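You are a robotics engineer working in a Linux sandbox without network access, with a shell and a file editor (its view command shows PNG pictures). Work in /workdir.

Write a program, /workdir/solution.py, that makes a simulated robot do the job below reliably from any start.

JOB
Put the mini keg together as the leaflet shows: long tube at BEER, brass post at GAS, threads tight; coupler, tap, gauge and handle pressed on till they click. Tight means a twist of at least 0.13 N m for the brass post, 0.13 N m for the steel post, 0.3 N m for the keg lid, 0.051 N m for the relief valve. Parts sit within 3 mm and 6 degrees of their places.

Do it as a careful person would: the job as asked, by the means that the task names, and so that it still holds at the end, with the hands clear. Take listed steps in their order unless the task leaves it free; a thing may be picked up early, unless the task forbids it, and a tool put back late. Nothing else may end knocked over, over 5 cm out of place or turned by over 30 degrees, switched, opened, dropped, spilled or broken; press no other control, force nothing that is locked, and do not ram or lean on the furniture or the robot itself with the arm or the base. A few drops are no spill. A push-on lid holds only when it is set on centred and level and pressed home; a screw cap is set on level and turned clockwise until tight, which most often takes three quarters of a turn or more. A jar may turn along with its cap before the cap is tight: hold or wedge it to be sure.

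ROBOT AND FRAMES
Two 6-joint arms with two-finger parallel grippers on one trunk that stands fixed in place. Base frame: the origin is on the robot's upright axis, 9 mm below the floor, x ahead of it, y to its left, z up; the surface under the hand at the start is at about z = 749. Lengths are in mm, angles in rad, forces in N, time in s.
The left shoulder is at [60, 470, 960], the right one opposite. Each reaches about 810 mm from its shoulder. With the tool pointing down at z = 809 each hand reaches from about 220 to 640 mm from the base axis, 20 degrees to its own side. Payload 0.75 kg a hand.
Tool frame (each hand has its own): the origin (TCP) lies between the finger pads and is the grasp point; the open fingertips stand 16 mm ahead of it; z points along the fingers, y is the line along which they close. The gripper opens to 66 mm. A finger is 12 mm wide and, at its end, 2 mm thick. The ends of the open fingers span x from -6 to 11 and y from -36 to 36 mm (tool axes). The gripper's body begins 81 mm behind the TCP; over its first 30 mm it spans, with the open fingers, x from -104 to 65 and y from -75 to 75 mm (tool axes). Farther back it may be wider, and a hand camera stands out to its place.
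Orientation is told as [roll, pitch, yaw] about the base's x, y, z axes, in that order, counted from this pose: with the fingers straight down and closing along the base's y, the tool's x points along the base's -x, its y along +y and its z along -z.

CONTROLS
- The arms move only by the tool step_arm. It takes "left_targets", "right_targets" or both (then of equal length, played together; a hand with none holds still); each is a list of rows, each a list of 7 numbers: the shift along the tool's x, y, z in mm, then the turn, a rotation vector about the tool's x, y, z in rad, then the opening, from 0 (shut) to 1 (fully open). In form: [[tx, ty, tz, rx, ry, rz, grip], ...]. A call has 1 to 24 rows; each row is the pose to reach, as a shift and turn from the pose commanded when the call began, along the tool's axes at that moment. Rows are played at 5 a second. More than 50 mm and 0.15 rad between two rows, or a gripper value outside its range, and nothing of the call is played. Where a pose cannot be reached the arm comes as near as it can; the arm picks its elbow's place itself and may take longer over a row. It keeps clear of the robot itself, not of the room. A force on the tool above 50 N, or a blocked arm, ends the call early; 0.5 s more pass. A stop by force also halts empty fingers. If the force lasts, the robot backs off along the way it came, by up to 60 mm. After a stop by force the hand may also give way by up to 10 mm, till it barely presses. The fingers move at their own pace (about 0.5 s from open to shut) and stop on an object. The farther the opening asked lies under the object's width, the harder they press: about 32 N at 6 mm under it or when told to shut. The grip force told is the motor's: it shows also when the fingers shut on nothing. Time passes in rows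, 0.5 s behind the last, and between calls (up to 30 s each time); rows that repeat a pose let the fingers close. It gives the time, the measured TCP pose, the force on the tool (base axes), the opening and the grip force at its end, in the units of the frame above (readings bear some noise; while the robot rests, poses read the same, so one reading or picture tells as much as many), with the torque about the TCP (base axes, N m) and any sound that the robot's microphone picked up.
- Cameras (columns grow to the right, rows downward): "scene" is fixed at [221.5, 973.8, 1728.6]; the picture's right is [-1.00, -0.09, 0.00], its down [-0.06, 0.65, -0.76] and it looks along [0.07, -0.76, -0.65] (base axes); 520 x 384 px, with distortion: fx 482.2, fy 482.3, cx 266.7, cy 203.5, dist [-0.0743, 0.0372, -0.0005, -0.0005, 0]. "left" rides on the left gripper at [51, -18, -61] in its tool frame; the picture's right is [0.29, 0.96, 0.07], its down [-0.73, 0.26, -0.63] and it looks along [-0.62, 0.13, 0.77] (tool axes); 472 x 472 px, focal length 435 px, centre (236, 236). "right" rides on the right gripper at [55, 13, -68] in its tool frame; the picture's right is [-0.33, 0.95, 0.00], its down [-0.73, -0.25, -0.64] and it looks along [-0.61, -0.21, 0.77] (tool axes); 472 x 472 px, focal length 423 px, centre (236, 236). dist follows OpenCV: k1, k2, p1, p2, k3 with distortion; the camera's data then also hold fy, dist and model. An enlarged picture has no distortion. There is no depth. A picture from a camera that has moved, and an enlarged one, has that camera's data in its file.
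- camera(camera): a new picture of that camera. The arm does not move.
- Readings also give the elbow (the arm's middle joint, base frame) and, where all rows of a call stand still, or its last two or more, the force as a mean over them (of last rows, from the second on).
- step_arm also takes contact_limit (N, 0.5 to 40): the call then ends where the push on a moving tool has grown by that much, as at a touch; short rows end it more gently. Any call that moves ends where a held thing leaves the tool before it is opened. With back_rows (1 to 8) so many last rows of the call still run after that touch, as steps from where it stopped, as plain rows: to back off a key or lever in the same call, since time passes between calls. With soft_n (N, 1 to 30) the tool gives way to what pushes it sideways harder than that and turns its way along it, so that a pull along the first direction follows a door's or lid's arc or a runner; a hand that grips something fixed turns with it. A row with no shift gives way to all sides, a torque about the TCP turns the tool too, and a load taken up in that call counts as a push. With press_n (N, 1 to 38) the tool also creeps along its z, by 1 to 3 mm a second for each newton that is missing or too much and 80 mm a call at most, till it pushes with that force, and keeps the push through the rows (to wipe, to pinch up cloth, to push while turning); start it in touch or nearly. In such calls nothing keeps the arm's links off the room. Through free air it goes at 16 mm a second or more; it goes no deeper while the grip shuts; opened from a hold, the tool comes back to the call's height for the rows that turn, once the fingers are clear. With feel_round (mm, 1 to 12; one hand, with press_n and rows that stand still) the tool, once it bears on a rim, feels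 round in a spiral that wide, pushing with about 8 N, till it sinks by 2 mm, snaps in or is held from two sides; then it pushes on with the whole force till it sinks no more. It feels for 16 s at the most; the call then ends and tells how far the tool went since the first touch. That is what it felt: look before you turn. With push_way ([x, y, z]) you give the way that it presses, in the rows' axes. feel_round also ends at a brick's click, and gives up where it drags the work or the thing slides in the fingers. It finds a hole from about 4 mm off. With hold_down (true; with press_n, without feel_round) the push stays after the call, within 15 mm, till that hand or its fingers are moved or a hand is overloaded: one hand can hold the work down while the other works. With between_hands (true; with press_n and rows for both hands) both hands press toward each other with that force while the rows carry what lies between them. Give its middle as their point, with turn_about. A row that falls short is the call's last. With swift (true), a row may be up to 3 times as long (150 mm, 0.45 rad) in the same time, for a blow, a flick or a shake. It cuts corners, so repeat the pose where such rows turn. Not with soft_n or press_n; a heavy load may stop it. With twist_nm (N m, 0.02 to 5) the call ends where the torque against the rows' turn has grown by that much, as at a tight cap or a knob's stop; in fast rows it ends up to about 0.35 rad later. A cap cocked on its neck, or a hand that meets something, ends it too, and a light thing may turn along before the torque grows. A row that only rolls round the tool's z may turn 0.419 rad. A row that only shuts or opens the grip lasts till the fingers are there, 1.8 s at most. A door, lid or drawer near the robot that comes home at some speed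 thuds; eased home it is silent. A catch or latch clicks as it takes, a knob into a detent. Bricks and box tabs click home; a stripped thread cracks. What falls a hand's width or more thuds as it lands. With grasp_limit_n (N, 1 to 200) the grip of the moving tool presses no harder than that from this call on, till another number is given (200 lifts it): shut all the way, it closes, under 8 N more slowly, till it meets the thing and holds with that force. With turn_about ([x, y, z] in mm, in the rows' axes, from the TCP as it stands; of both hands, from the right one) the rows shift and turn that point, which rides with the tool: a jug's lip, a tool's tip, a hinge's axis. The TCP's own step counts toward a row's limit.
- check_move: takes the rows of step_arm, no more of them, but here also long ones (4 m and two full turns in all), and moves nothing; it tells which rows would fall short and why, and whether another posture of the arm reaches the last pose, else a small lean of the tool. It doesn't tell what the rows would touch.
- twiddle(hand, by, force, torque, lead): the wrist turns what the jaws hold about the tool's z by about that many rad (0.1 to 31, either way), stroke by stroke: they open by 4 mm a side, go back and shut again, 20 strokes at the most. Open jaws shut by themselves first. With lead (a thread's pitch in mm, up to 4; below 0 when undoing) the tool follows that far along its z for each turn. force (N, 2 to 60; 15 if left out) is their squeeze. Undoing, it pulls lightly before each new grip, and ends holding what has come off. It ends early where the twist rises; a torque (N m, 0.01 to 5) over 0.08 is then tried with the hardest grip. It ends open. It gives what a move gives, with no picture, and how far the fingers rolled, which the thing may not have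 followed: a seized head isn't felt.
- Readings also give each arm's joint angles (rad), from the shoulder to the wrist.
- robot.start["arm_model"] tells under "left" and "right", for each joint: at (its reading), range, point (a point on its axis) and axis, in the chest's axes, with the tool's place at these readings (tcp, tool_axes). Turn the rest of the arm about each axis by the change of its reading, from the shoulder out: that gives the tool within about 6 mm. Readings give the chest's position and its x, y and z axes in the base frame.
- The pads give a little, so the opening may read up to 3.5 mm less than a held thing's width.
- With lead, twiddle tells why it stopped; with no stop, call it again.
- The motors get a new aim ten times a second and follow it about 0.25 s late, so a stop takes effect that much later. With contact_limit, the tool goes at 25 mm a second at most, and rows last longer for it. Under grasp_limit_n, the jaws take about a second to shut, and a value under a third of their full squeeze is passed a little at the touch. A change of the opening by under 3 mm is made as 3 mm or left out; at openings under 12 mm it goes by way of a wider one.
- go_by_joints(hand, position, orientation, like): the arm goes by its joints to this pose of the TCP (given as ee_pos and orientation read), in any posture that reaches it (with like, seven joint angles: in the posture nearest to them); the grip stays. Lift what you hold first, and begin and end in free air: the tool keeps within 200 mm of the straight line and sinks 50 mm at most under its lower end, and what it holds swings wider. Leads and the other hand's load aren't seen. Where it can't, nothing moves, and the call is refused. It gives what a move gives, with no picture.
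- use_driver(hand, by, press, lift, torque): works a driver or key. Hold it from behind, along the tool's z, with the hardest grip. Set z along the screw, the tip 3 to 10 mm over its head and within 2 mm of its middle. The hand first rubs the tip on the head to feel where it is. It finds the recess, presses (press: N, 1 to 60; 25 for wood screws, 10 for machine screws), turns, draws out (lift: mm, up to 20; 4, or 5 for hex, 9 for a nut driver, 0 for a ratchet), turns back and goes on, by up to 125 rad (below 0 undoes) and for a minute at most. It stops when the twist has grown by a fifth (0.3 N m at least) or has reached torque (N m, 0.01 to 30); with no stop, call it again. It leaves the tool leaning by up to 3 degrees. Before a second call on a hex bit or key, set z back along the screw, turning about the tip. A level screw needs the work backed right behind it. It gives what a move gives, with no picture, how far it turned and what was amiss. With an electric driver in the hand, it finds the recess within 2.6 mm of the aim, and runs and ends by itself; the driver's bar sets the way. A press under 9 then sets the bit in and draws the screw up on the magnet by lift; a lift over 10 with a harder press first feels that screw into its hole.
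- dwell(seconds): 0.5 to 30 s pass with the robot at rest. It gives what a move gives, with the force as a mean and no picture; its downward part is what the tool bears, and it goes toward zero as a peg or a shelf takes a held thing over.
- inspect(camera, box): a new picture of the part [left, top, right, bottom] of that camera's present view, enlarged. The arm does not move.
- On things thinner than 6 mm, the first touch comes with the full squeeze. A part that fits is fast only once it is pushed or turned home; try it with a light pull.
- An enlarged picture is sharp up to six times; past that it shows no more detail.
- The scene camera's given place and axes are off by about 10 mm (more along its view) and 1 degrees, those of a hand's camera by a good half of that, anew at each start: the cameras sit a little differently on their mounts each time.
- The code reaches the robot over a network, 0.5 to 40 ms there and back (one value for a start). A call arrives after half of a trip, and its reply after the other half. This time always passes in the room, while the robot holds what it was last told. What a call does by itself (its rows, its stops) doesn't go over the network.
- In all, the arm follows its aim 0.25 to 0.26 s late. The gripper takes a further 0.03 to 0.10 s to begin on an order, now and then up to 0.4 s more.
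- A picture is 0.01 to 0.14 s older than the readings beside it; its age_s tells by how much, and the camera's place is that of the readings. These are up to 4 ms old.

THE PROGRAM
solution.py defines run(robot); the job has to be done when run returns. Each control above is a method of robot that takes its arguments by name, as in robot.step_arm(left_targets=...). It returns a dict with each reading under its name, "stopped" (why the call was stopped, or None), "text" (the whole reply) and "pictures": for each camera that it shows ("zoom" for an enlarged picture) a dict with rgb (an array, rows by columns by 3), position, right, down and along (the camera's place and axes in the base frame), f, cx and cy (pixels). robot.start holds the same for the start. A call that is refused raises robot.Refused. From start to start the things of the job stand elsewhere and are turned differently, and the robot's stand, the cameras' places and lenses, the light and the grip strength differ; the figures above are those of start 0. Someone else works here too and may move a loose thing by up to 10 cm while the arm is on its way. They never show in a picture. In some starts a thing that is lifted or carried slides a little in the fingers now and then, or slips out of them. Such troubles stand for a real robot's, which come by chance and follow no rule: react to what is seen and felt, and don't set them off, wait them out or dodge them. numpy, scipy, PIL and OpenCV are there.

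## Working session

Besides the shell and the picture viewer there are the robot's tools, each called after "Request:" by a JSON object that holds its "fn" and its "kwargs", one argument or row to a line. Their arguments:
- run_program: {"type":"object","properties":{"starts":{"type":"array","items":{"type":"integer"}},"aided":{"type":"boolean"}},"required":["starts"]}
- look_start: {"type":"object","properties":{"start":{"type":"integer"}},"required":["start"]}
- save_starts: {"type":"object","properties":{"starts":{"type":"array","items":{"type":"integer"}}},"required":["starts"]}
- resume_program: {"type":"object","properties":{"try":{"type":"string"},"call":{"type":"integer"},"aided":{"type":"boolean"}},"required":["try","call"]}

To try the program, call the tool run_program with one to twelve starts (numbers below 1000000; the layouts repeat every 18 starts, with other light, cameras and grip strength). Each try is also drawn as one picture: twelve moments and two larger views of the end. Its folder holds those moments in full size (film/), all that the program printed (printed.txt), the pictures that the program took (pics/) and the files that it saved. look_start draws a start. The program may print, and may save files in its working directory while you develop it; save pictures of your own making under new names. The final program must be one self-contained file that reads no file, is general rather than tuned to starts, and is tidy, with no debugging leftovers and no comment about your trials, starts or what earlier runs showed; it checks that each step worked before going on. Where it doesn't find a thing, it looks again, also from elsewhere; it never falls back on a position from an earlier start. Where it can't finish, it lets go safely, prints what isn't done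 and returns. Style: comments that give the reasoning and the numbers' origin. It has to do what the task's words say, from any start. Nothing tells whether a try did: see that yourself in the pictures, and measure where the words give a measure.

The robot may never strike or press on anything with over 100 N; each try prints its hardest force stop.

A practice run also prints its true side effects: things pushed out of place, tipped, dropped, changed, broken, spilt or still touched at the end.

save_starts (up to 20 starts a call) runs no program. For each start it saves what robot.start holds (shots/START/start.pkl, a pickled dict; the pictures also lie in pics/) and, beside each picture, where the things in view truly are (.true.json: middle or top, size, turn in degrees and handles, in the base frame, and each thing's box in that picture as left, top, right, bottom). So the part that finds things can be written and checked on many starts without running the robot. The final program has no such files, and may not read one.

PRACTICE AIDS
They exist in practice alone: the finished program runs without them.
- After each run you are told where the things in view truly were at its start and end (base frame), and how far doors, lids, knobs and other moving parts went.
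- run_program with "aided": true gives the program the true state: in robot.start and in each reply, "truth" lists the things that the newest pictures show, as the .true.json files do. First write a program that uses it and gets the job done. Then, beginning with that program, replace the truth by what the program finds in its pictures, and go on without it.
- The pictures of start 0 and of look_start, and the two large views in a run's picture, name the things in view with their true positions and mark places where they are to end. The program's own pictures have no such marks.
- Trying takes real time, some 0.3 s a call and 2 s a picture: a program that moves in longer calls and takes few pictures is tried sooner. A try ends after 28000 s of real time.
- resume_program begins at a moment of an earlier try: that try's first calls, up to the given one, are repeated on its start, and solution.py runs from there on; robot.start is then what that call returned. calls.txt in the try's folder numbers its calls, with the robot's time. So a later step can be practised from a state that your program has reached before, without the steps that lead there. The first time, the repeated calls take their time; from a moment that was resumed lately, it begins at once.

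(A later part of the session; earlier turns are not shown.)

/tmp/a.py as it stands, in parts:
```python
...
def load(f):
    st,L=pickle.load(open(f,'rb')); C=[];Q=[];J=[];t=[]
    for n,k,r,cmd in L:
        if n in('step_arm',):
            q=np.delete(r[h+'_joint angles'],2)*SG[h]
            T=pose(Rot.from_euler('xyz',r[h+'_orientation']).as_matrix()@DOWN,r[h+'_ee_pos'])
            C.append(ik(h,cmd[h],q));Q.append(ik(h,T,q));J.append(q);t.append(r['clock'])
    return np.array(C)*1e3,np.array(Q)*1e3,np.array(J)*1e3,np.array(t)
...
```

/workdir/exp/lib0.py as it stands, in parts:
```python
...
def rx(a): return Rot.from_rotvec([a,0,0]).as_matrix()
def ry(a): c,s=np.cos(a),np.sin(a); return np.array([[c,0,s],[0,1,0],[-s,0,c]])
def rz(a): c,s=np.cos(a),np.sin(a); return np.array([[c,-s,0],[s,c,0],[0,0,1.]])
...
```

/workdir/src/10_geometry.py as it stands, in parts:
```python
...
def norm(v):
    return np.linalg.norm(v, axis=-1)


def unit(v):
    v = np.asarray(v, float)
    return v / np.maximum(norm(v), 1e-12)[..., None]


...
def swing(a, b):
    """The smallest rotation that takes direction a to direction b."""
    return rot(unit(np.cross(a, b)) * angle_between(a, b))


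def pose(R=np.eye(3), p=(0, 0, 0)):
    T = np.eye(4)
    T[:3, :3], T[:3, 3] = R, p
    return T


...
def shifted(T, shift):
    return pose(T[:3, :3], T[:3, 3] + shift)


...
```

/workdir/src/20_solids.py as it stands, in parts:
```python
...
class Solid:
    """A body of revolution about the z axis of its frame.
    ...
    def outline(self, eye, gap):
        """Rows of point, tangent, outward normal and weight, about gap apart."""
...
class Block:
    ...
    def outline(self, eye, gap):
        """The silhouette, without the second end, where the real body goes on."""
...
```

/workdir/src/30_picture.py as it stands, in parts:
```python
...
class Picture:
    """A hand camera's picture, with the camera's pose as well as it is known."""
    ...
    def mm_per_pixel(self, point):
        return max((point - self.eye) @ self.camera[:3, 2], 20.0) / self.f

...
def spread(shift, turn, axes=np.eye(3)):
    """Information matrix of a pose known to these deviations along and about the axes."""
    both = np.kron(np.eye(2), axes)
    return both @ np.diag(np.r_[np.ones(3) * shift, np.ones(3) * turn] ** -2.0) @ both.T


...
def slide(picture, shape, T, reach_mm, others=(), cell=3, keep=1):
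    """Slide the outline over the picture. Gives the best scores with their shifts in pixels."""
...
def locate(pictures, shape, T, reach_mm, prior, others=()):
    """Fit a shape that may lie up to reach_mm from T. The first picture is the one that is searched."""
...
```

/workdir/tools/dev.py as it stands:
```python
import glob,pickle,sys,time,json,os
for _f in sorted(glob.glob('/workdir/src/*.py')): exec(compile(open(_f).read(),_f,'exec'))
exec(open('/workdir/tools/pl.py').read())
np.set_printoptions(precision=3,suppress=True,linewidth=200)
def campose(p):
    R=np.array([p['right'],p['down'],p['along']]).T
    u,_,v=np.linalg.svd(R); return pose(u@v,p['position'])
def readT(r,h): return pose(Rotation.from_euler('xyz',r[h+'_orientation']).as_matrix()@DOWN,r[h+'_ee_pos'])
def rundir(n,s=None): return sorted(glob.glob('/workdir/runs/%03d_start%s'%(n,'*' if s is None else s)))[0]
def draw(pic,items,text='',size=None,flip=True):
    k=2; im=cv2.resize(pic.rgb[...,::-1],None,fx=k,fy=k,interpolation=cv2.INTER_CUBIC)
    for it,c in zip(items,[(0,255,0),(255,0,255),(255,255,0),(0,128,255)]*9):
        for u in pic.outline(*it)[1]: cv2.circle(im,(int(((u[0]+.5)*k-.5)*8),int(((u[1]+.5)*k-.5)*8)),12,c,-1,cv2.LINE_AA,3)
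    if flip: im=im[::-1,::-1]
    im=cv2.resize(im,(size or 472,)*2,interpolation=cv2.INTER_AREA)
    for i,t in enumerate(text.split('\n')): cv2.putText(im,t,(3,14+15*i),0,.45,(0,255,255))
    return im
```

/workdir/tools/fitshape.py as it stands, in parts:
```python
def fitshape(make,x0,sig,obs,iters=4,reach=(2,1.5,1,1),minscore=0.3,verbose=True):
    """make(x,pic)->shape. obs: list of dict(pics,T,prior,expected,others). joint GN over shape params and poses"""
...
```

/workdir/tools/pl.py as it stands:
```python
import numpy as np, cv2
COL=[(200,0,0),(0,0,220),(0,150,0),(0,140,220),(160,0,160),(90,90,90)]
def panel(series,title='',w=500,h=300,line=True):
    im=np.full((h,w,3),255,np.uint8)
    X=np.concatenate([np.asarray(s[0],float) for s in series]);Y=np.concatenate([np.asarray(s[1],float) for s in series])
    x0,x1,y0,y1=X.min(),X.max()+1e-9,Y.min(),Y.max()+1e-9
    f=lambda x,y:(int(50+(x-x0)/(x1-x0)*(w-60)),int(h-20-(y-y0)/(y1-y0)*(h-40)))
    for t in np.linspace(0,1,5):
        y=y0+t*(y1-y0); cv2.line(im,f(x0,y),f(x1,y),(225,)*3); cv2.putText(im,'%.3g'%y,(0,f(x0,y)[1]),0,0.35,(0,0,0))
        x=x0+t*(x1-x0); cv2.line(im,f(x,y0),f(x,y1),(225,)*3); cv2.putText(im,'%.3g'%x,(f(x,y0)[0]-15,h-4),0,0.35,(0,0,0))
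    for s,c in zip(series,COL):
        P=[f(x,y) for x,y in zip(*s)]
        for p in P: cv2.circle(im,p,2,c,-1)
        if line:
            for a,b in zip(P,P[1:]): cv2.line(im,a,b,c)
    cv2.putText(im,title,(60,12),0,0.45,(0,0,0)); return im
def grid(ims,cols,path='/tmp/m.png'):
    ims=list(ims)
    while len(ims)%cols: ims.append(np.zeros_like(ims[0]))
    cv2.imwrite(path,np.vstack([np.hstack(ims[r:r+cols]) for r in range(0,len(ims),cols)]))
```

```bash
cd /workdir
python3 - <<'E'
import json
def L(s):
    T={}
    for c in ('scene','left','right'):
        for t in json.load(open(f'shots/{s}/pics/000_{c}.true.json'))['things']: T[t['name']]=(t['centre'],t['yaw'],t['tilt'],t['size'][2])
    return T
for s in (18,19,20,36,1006,20009):
    a,b=L(s),L(s%18); print(s,s%18,[(n,a[n],b[n]) for n in a if n in b and a[n]!=b[n]][:3])
E
cat > tools/fitparts.py <<'E'
exec(open('/workdir/tools/dev.py').read()); exec(open('/workdir/tools/fitshape.py').read())
M,K,Y,G,B,R,W='metal','black','brass','grey','blue','red','wood'
def rod(a,b,r,rim=0.5): 
    a,b=np.array(a,float),np.array(b,float); l=norm(b-a); return Solid([(r,0,0,M),(r,l,rim,M),(0,l,0,M)],pose(swing(EZ,unit(b-a)),a))
def post(hh,r,o0,o1,rt,bore,top,zt):
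    return [Solid([(bore,0,0,Y),(10.5,0,.7,Y),(10.5,hh,.7,Y),(r,hh,0,Y)],sides=6),Solid([(bore,8,0,K),(bore,0,1,Y),(r,0,0,Y),(r,hh,.3,Y),(r,o0,1,K),(r,o1,1,Y),(r,zt,0,Y),(rt,31.55,.3,Y),(top,31.55,.7,K),(top,27,0,K)])]
def body(bore,ch,r,zs,rt,zt,rs,gr):
    return Solid([(bore,15,0,K),(bore,0,1,G),(15.1,0,.7,G),(15.1,ch,.5,G),(r,ch,0,G),(r,gr,.3,G),(r,zs,.3,G),(rt,zt,.3,G),(rs,zt,.3,M),(rs,53,0,M),(rs-.6,53.64,.4,M),(0,53.64,0,M)])
def coupler(*a): return [body(*a[:8]),rod([0,-12,a[8]],[0,-28.64,a[8]],a[9])]
BODY=[9.3,12,13.1,41.5,9.5,44.6,3.7,19.2]
def tap(z,y1,y2,z2,r): return [body(*BODY),rod([0,-12,z],[0,-y1,z],r,0),rod([0,-y1,z],[0,-y2,z2],r)]
def gauge(r,h,rn,ch,bore):
    return [Solid([(bore,8,0,K),(bore,0,1,Y),(r,0,.7,Y),(r,h,.7,Y),(rn,h,0,Y),(rn,16,0,Y)]),Solid([(0,-8.57,0,K),(19.1-ch,-8.57,.4,K),(19.1,-8.57+ch,.4,K),(19.1,8.57,1,K),(0,8.57,0,K)],pose(rx(np.pi/2),[0,0,34.54]))]
def handle(r,h,z1,z2,r2,r3,bore): return [Solid([(bore,8,0,K),(bore,0,1,M),(r,0,.7,M),(r,h,1,W),(11.5,z1,0,W),(r2,z2,.2,W),(r3,62.93,.2,W),(0,62.93,0,W)])]
def valve(r,z1,r2,z2,rp): return [Solid([(3.5,0,1,B),(8.95,0,.7,B),(8.95,8,.2,B),(r,8.5,0,B),(r,z1,.5,B),(r2,z2,.5,B),(rp,z2,.7,M),(rp,24.92,.4,M),(0,24.92,0,M)])]
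def lid(r,h,rt,ht,rs): return [Solid([(23,0,0,M),(r,0,.5,M),(r,h,1,M),(rt,ht,1,M),(rs,ht,0,M),(rs,23.2,0,M),(rs-.7,23.95,.3,M),(0,23.95,0,M)])]
def seal(ri,c): return [Solid([(ri,c,0,R),(ri+c,0,0,R),(27.75-c,0,0,R),(27.75,c,0,R),(27.75,4.75-c,0,R),(27.75-c,4.75,.3,R),(ri+c,4.75,.3,R),(ri,4.75-c,0,R),(ri,c,0,R),(ri+c,0,0,R)])]
def poppet(z0,z1,z2,z3,r3,rp,rq): return [Solid([(0,z0,0,M),(5.2,z0,.7,M),(5.2,z1,1,R),(5.29,z2,.2,R),(r3,z3,0,R),(rp,z3,1,M),(rq,25.87,.4,M),(0,25.87,0,M)])]
def tube(r,t,rc,rb,d): return [Solid([(r,-60,0,M),(r,-t,0,M),(6.485,-t,.5,M),(6.485,0,1,M),(rc,0,.6,M),(rb,-d,.6,K),(rb,-9,0,K)])]
def lying(h,tilt,roll): return pose(ry(np.radians(tilt))@rz(np.radians(roll)),[0,0,h])
V=[(n,z) for n,h,az,el,z in pickle.load(open(rundir(8)+'/views.pkl','rb'))]
st,L=pickle.load(open(rundir(5)+'/log.pkl','rb'))
V+=list(zip(['beer tap','tap handle','lid seal','gas coupler','pressure gauge','','','keg lid','brass post','steel post','relief valve','poppet'],[r['pictures']['zoom'] for n,k,r,c in L if n=='inspect']))
V+=[('poppet',V[32][1])]
TR={}
for t in st['truth']: TR.setdefault(t['name'],np.array(t['centre']))
TR['tubetop']=TR['long dip tube']+[0,0,71.6]
ims=[]
for names,mk,x0,rests,mid in [
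 (['brass post','steel post'],post,[13.2,8.4,23,25,7,7.2,2.8,30],[lying(0,90,0)],[0,0,15.8]),
 (['gas coupler'],coupler,BODY+[32,4.2],[lying(0,93,20),lying(0,93,160)],[0,-6.7,26.8]),
 (['beer tap'],tap,[32,36,44,18,3.8],[lying(0,94,14),lying(0,94,166)],[0,-16,26.8]),
 (['pressure gauge'],gauge,[8,11.3,5.7,1.5,4],[lying(0,90,90)],[0,0,26.8]),
 (['tap handle'],handle,[7.9,11.3,54,60.5,10.5,7,4],[lying(0,86,0)],[0,0,31.5]),
 (['relief valve'],valve,[8.9,16,5,20,1.85],[lying(0,90,0)],[0,0,12.5]),
 (['keg lid'],lid,[27.5,15,25.8,17,3.8],None,[0,0,12]),
 (['lid seal'],seal,[23.3,.6],None,[0,0,2.4]),
 (['poppet'],poppet,[6,18.5,21,22,3.5,2.7,2],None,[0,0,13]),
 (['tubetop'],tube,[3.75,2,3.8,2.7,1.2],None,[0,0,0])]:
    obs=[]; sh=mk(*x0)
    for n,z in V:
        if n not in names: continue
        p=Picture(z,campose(z)); C=[]
        for Rr in (rests or [np.eye(4)]):
            for a in (np.arange(0,6.28,0.1) if rests else [0]):
                Rm=rz(a)@Rr[:3,:3]; T=pose(Rm,TR[n]-Rm@mid)
                for sc,shf in slide(p,sh,T,25,cell=6): C.append((sc,shifted(T,p.camera[:3,:2]@shf*p.mm_per_pixel(T[:3,3]))))
        C.sort(key=lambda c:-c[0]); pr=spread(8,.05)
        if not C: continue
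        f,T=max([(locate([p],sh,T,2,pr),T) for sc,T in C[:6]],key=lambda f:f[0].score); obs.append(dict(pics=[p],T=f.T,expected=T,prior=pr))
    x,sd=fitshape(lambda x,p:mk(*x),np.array(x0,float),np.ones(len(x0))*1.5,obs,6,(4,3,2,1.5,1),0.2,False)
    if mk is coupler: BODY=list(x[:8])
    print(names,x.round(2).tolist(),sd.round(2),np.round([o['score'] for o in obs],2))
    for o in sorted(obs,key=lambda o:-o['score'])[:2]:
        p=o['pics'][0]; im=draw(p,[(mk(*x),o['T'])],size=944,flip=False); u=p.outline(mk(*x),o['T'])[1]*2; c=(u.min(0)+u.max(0))/2; w=int(np.ptp(u,axis=0).max()*1.15)
        ims.append(cv2.resize(cv2.getRectSubPix(im,(w,w),tuple(c)),(310,310),interpolation=cv2.INTER_AREA)[::-1,::-1])
        if mk in(coupler,tap): print('   down in part frame',o['T'][2,:3])
grid(ims,5)
E
time python3 tools/fitparts.py
```

```text
18 0 [('gas coupler', ([518.0, -446.0, 761.0], 104.0, 93, 54.0), ([519.0, -444.0, 761.0], 103.0, 93, 54.0)), ('beer tap', ([270.0, -130.0, 759.0], 132.0, 94, 54.0), ([270.0, -129.0, 759.0], 132.0, 94, 54.0)), ('tap handle', ([383.0, -334.0, 759.0], 155.0, 86, 63.0), ([384.0, -333.0, 759.0], 155.0, 86, 63.0))]
19 1 [('gas coupler', ([391.0, -595.0, 753.0], -70.0, 93, 58.0), ([390.0, -596.0, 753.0], -70.0, 93, 58.0)), ('beer tap', ([265.0, -338.0, 750.0], 39.0, 94, 58.0), ([266.0, -339.0, 750.0], 38.0, 94, 58.0)), ('tap handle', ([269.0, -444.0, 750.0], -78.0, 86, 68.0), ([266.0, -436.0, 750.0], 125.0, 86, 68.0))]
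20 2 [('brass post', ([352.0, 130.0, 742.0], -147.0, 90, 32.0), ([351.0, 130.0, 742.0], -147.0, 90, 32.0)), ('gas coupler', ([253.0, -196.0, 744.0], 154.0, 93, 54.0), ([253.0, -197.0, 744.0], 154.0, 93, 54.0)), ('beer tap', ([297.0, -330.0, 742.0], -24.0, 94, 54.0), ([296.0, -329.0, 742.0], -23.0, 94, 54.0))]
36 0 [('beer tap', ([270.0, -130.0, 759.0], 132.0, 94, 54.0), ([270.0, -129.0, 759.0], 132.0, 94, 54.0)), ('tap handle', ([383.0, -335.0, 759.0], 155.0, 86, 63.0), ([384.0, -333.0, 759.0], 155.0, 86, 63.0))]
1006 16 [('long dip tube', ([481.0, 326.0, 816.0], -169.0, 0, 145.0), ([481.0, 325.0, 816.0], -169.0, 0, 145.0)), ('gas coupler', ([326.0, -268.0, 752.0], -104.0, 93, 54.0), ([327.0, -268.0, 752.0], -104.0, 93, 54.0)), ('tube rack', ([484.0, 244.0, 754.0], -87.0, 0, 29.0), ([484.0, 243.0, 754.0], -87.0, 0, 29.0))]
20009 11 [('long dip tube', ([673.0, 333.0, 808.0], -27.0, 0, 146.0), ([674.0, 333.0, 808.0], -27.0, 0, 146.0)), ('lid seal', ([570.0, -192.0, 751.0], -93.0, 0, 5.0), ([569.0, -192.0, 751.0], -93.0, 0, 5.0)), ('gas coupler', ([433.0, -195.0, 743.0], -5.0, 93, 55.0), ([433.0, -196.0, 743.0], -6.0, 93, 55.0))]
['brass post', 'steel post'] [13.24, 9.14, 23.14, 24.86, 7.87, 7.47, 4.18, 30.38] [0.04 0.02 0.04 0.04 0.08 0.05 0.1  0.09] [0.73 0.71 0.8  0.72 0.73 0.81 0.73]
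['gas coupler'] [10.78, 11.48, 13.23, 40.18, 10.46, 43.09, 3.75, 18.78, 31.46, 4.35] [0.05 0.05 0.03 0.09 0.13 0.1  0.06 0.07 0.12 0.03] [0.67 0.73 0.74 0.71 0.73]
   down in part frame [ 0.94   0.34  -0.037]
   down in part frame [ 0.969  0.241 -0.048]
['beer tap'] [32.63, 36.78, 44.23, 18.09, 3.82] [0.16 0.21 0.25 0.31 0.03] [0.61 0.66]
   down in part frame [ 0.969  0.24  -0.055]
   down in part frame [ 0.961  0.271 -0.049]
['pressure gauge'] [8.19, 11.06, 5.82, 1.89, 5.36] [0.03 0.05 0.05 0.03 0.35] [0.87 0.7  0.7  0.71 0.63]
['tap handle'] [8.15, 11.03, 55.51, 60.23, 10.49, 6.84, 4.02] [0.03 0.07 0.35 0.16 0.13 0.29 0.2 ] [0.85 0.69 0.64 0.71]
['relief valve'] [9.03, 16.01, 5.62, 19.98, 1.68] [0.04 0.1  0.15 0.08 0.06] [0.61 0.63 0.64]
['keg lid'] [28.03, 14.79, 26.2, 17.02, 3.78] [0.16 0.09 0.15 0.09 0.04] [0.74 0.79 0.82 0.73 0.68]
['lid seal'] [23.72, 0.27] [0.06 0.05] [0.79 0.78 0.78]
['poppet'] [6.74, 19.52, 21.39, 22.96, 3.5, 2.81, 1.93] [0.47 0.2  0.22 0.19 1.5  0.07 0.09] [0.84 0.79]
['tubetop'] [3.79, 1.93, 3.4, 3.39, 0.46] [0.04 0.09 0.04 0.05 0.18] [0.99 0.69 0.77]
real	0m17.937s
user	0m18.431s
sys	0m0.076s
```

View /tmp/m.png

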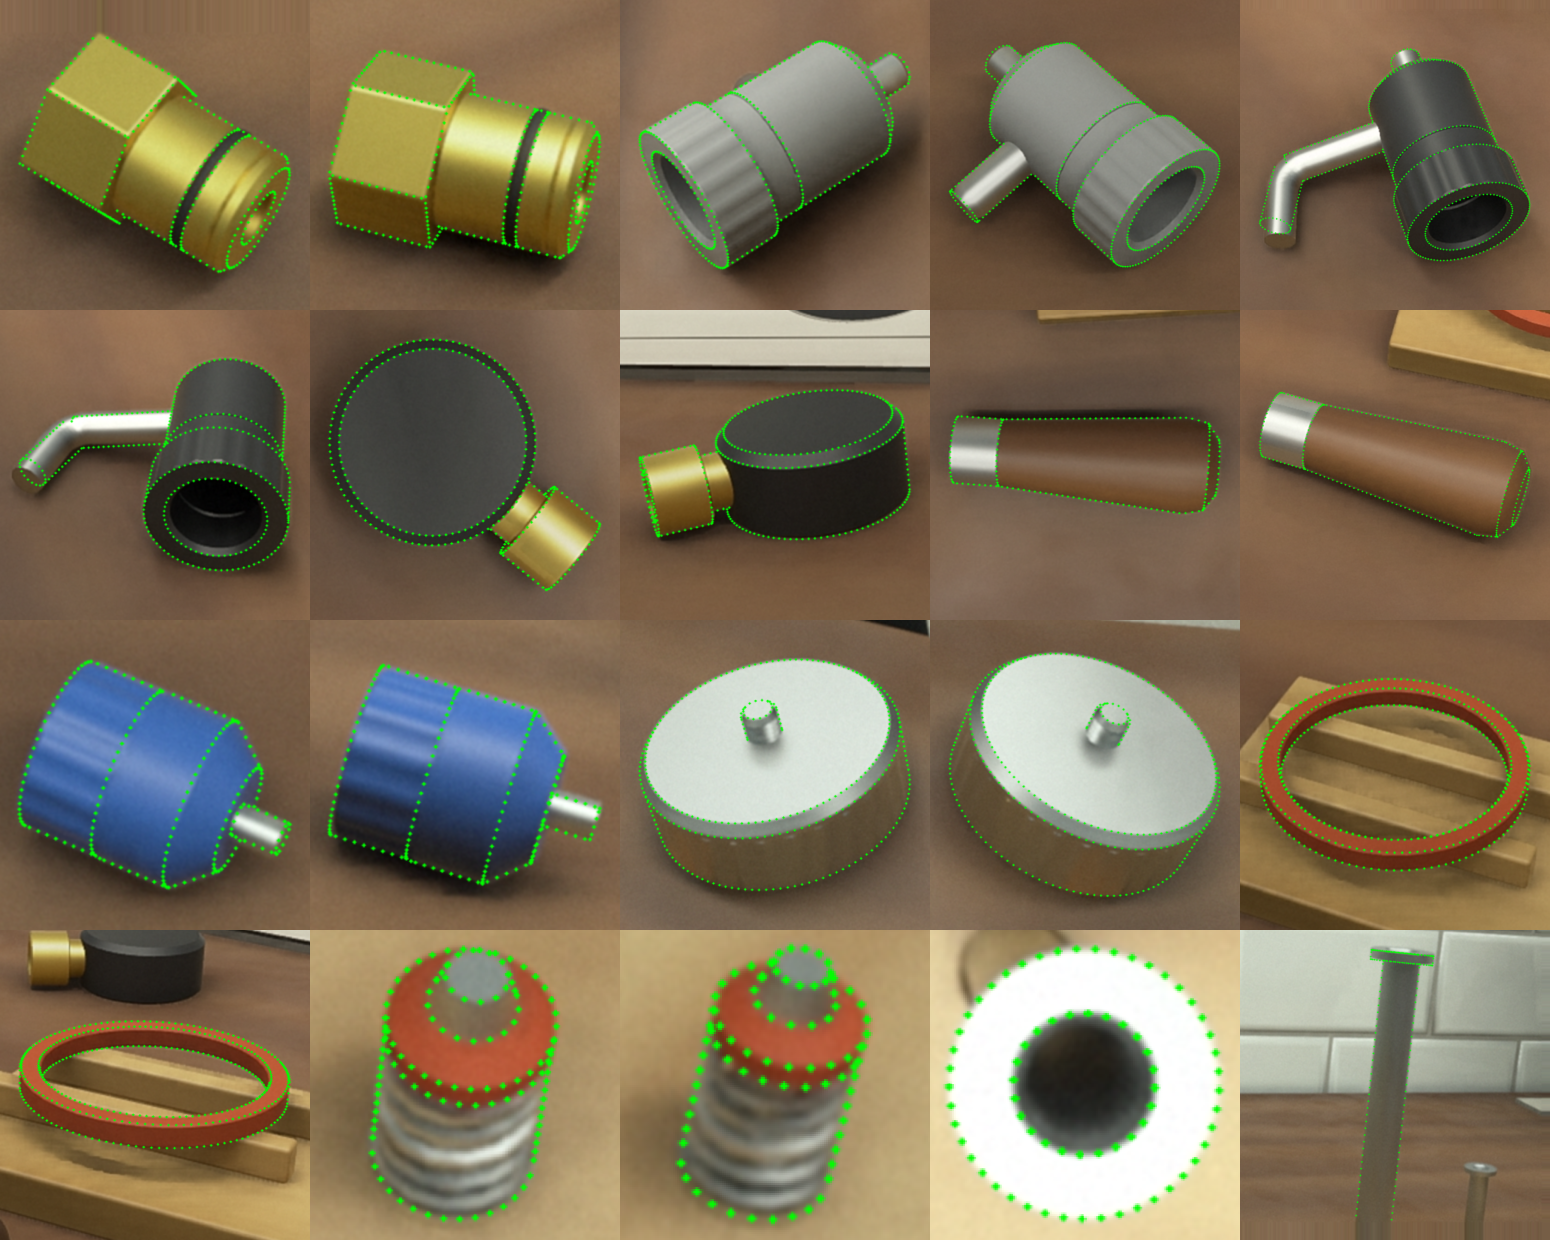

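```bash
cd /workdir && ls && ls src exp tools runs
```

```text
exp
pics
runs
shots
solution.py
src
start0
tools
exp:
e1.py
e2.py
e3.py
e4.py
e5.py
e6.py
kegobs.pkl
lib0.py

runs:
002_start1
003_start0
004_start0
005_start0
006_start0
007_start0
007_start7
008_start0
009_start0
009_start7
010_start0

src:
00_head.py
10_geometry.py
20_solids.py
25_parts.py
30_picture.py

tools:
dev.py
fitarm.py
fitfingers.py
fitkeg.py
fitparts.py
fitshape.py
lay.py
lay2.py
mont.py
mt.py
pl.py
shapes0.py
```

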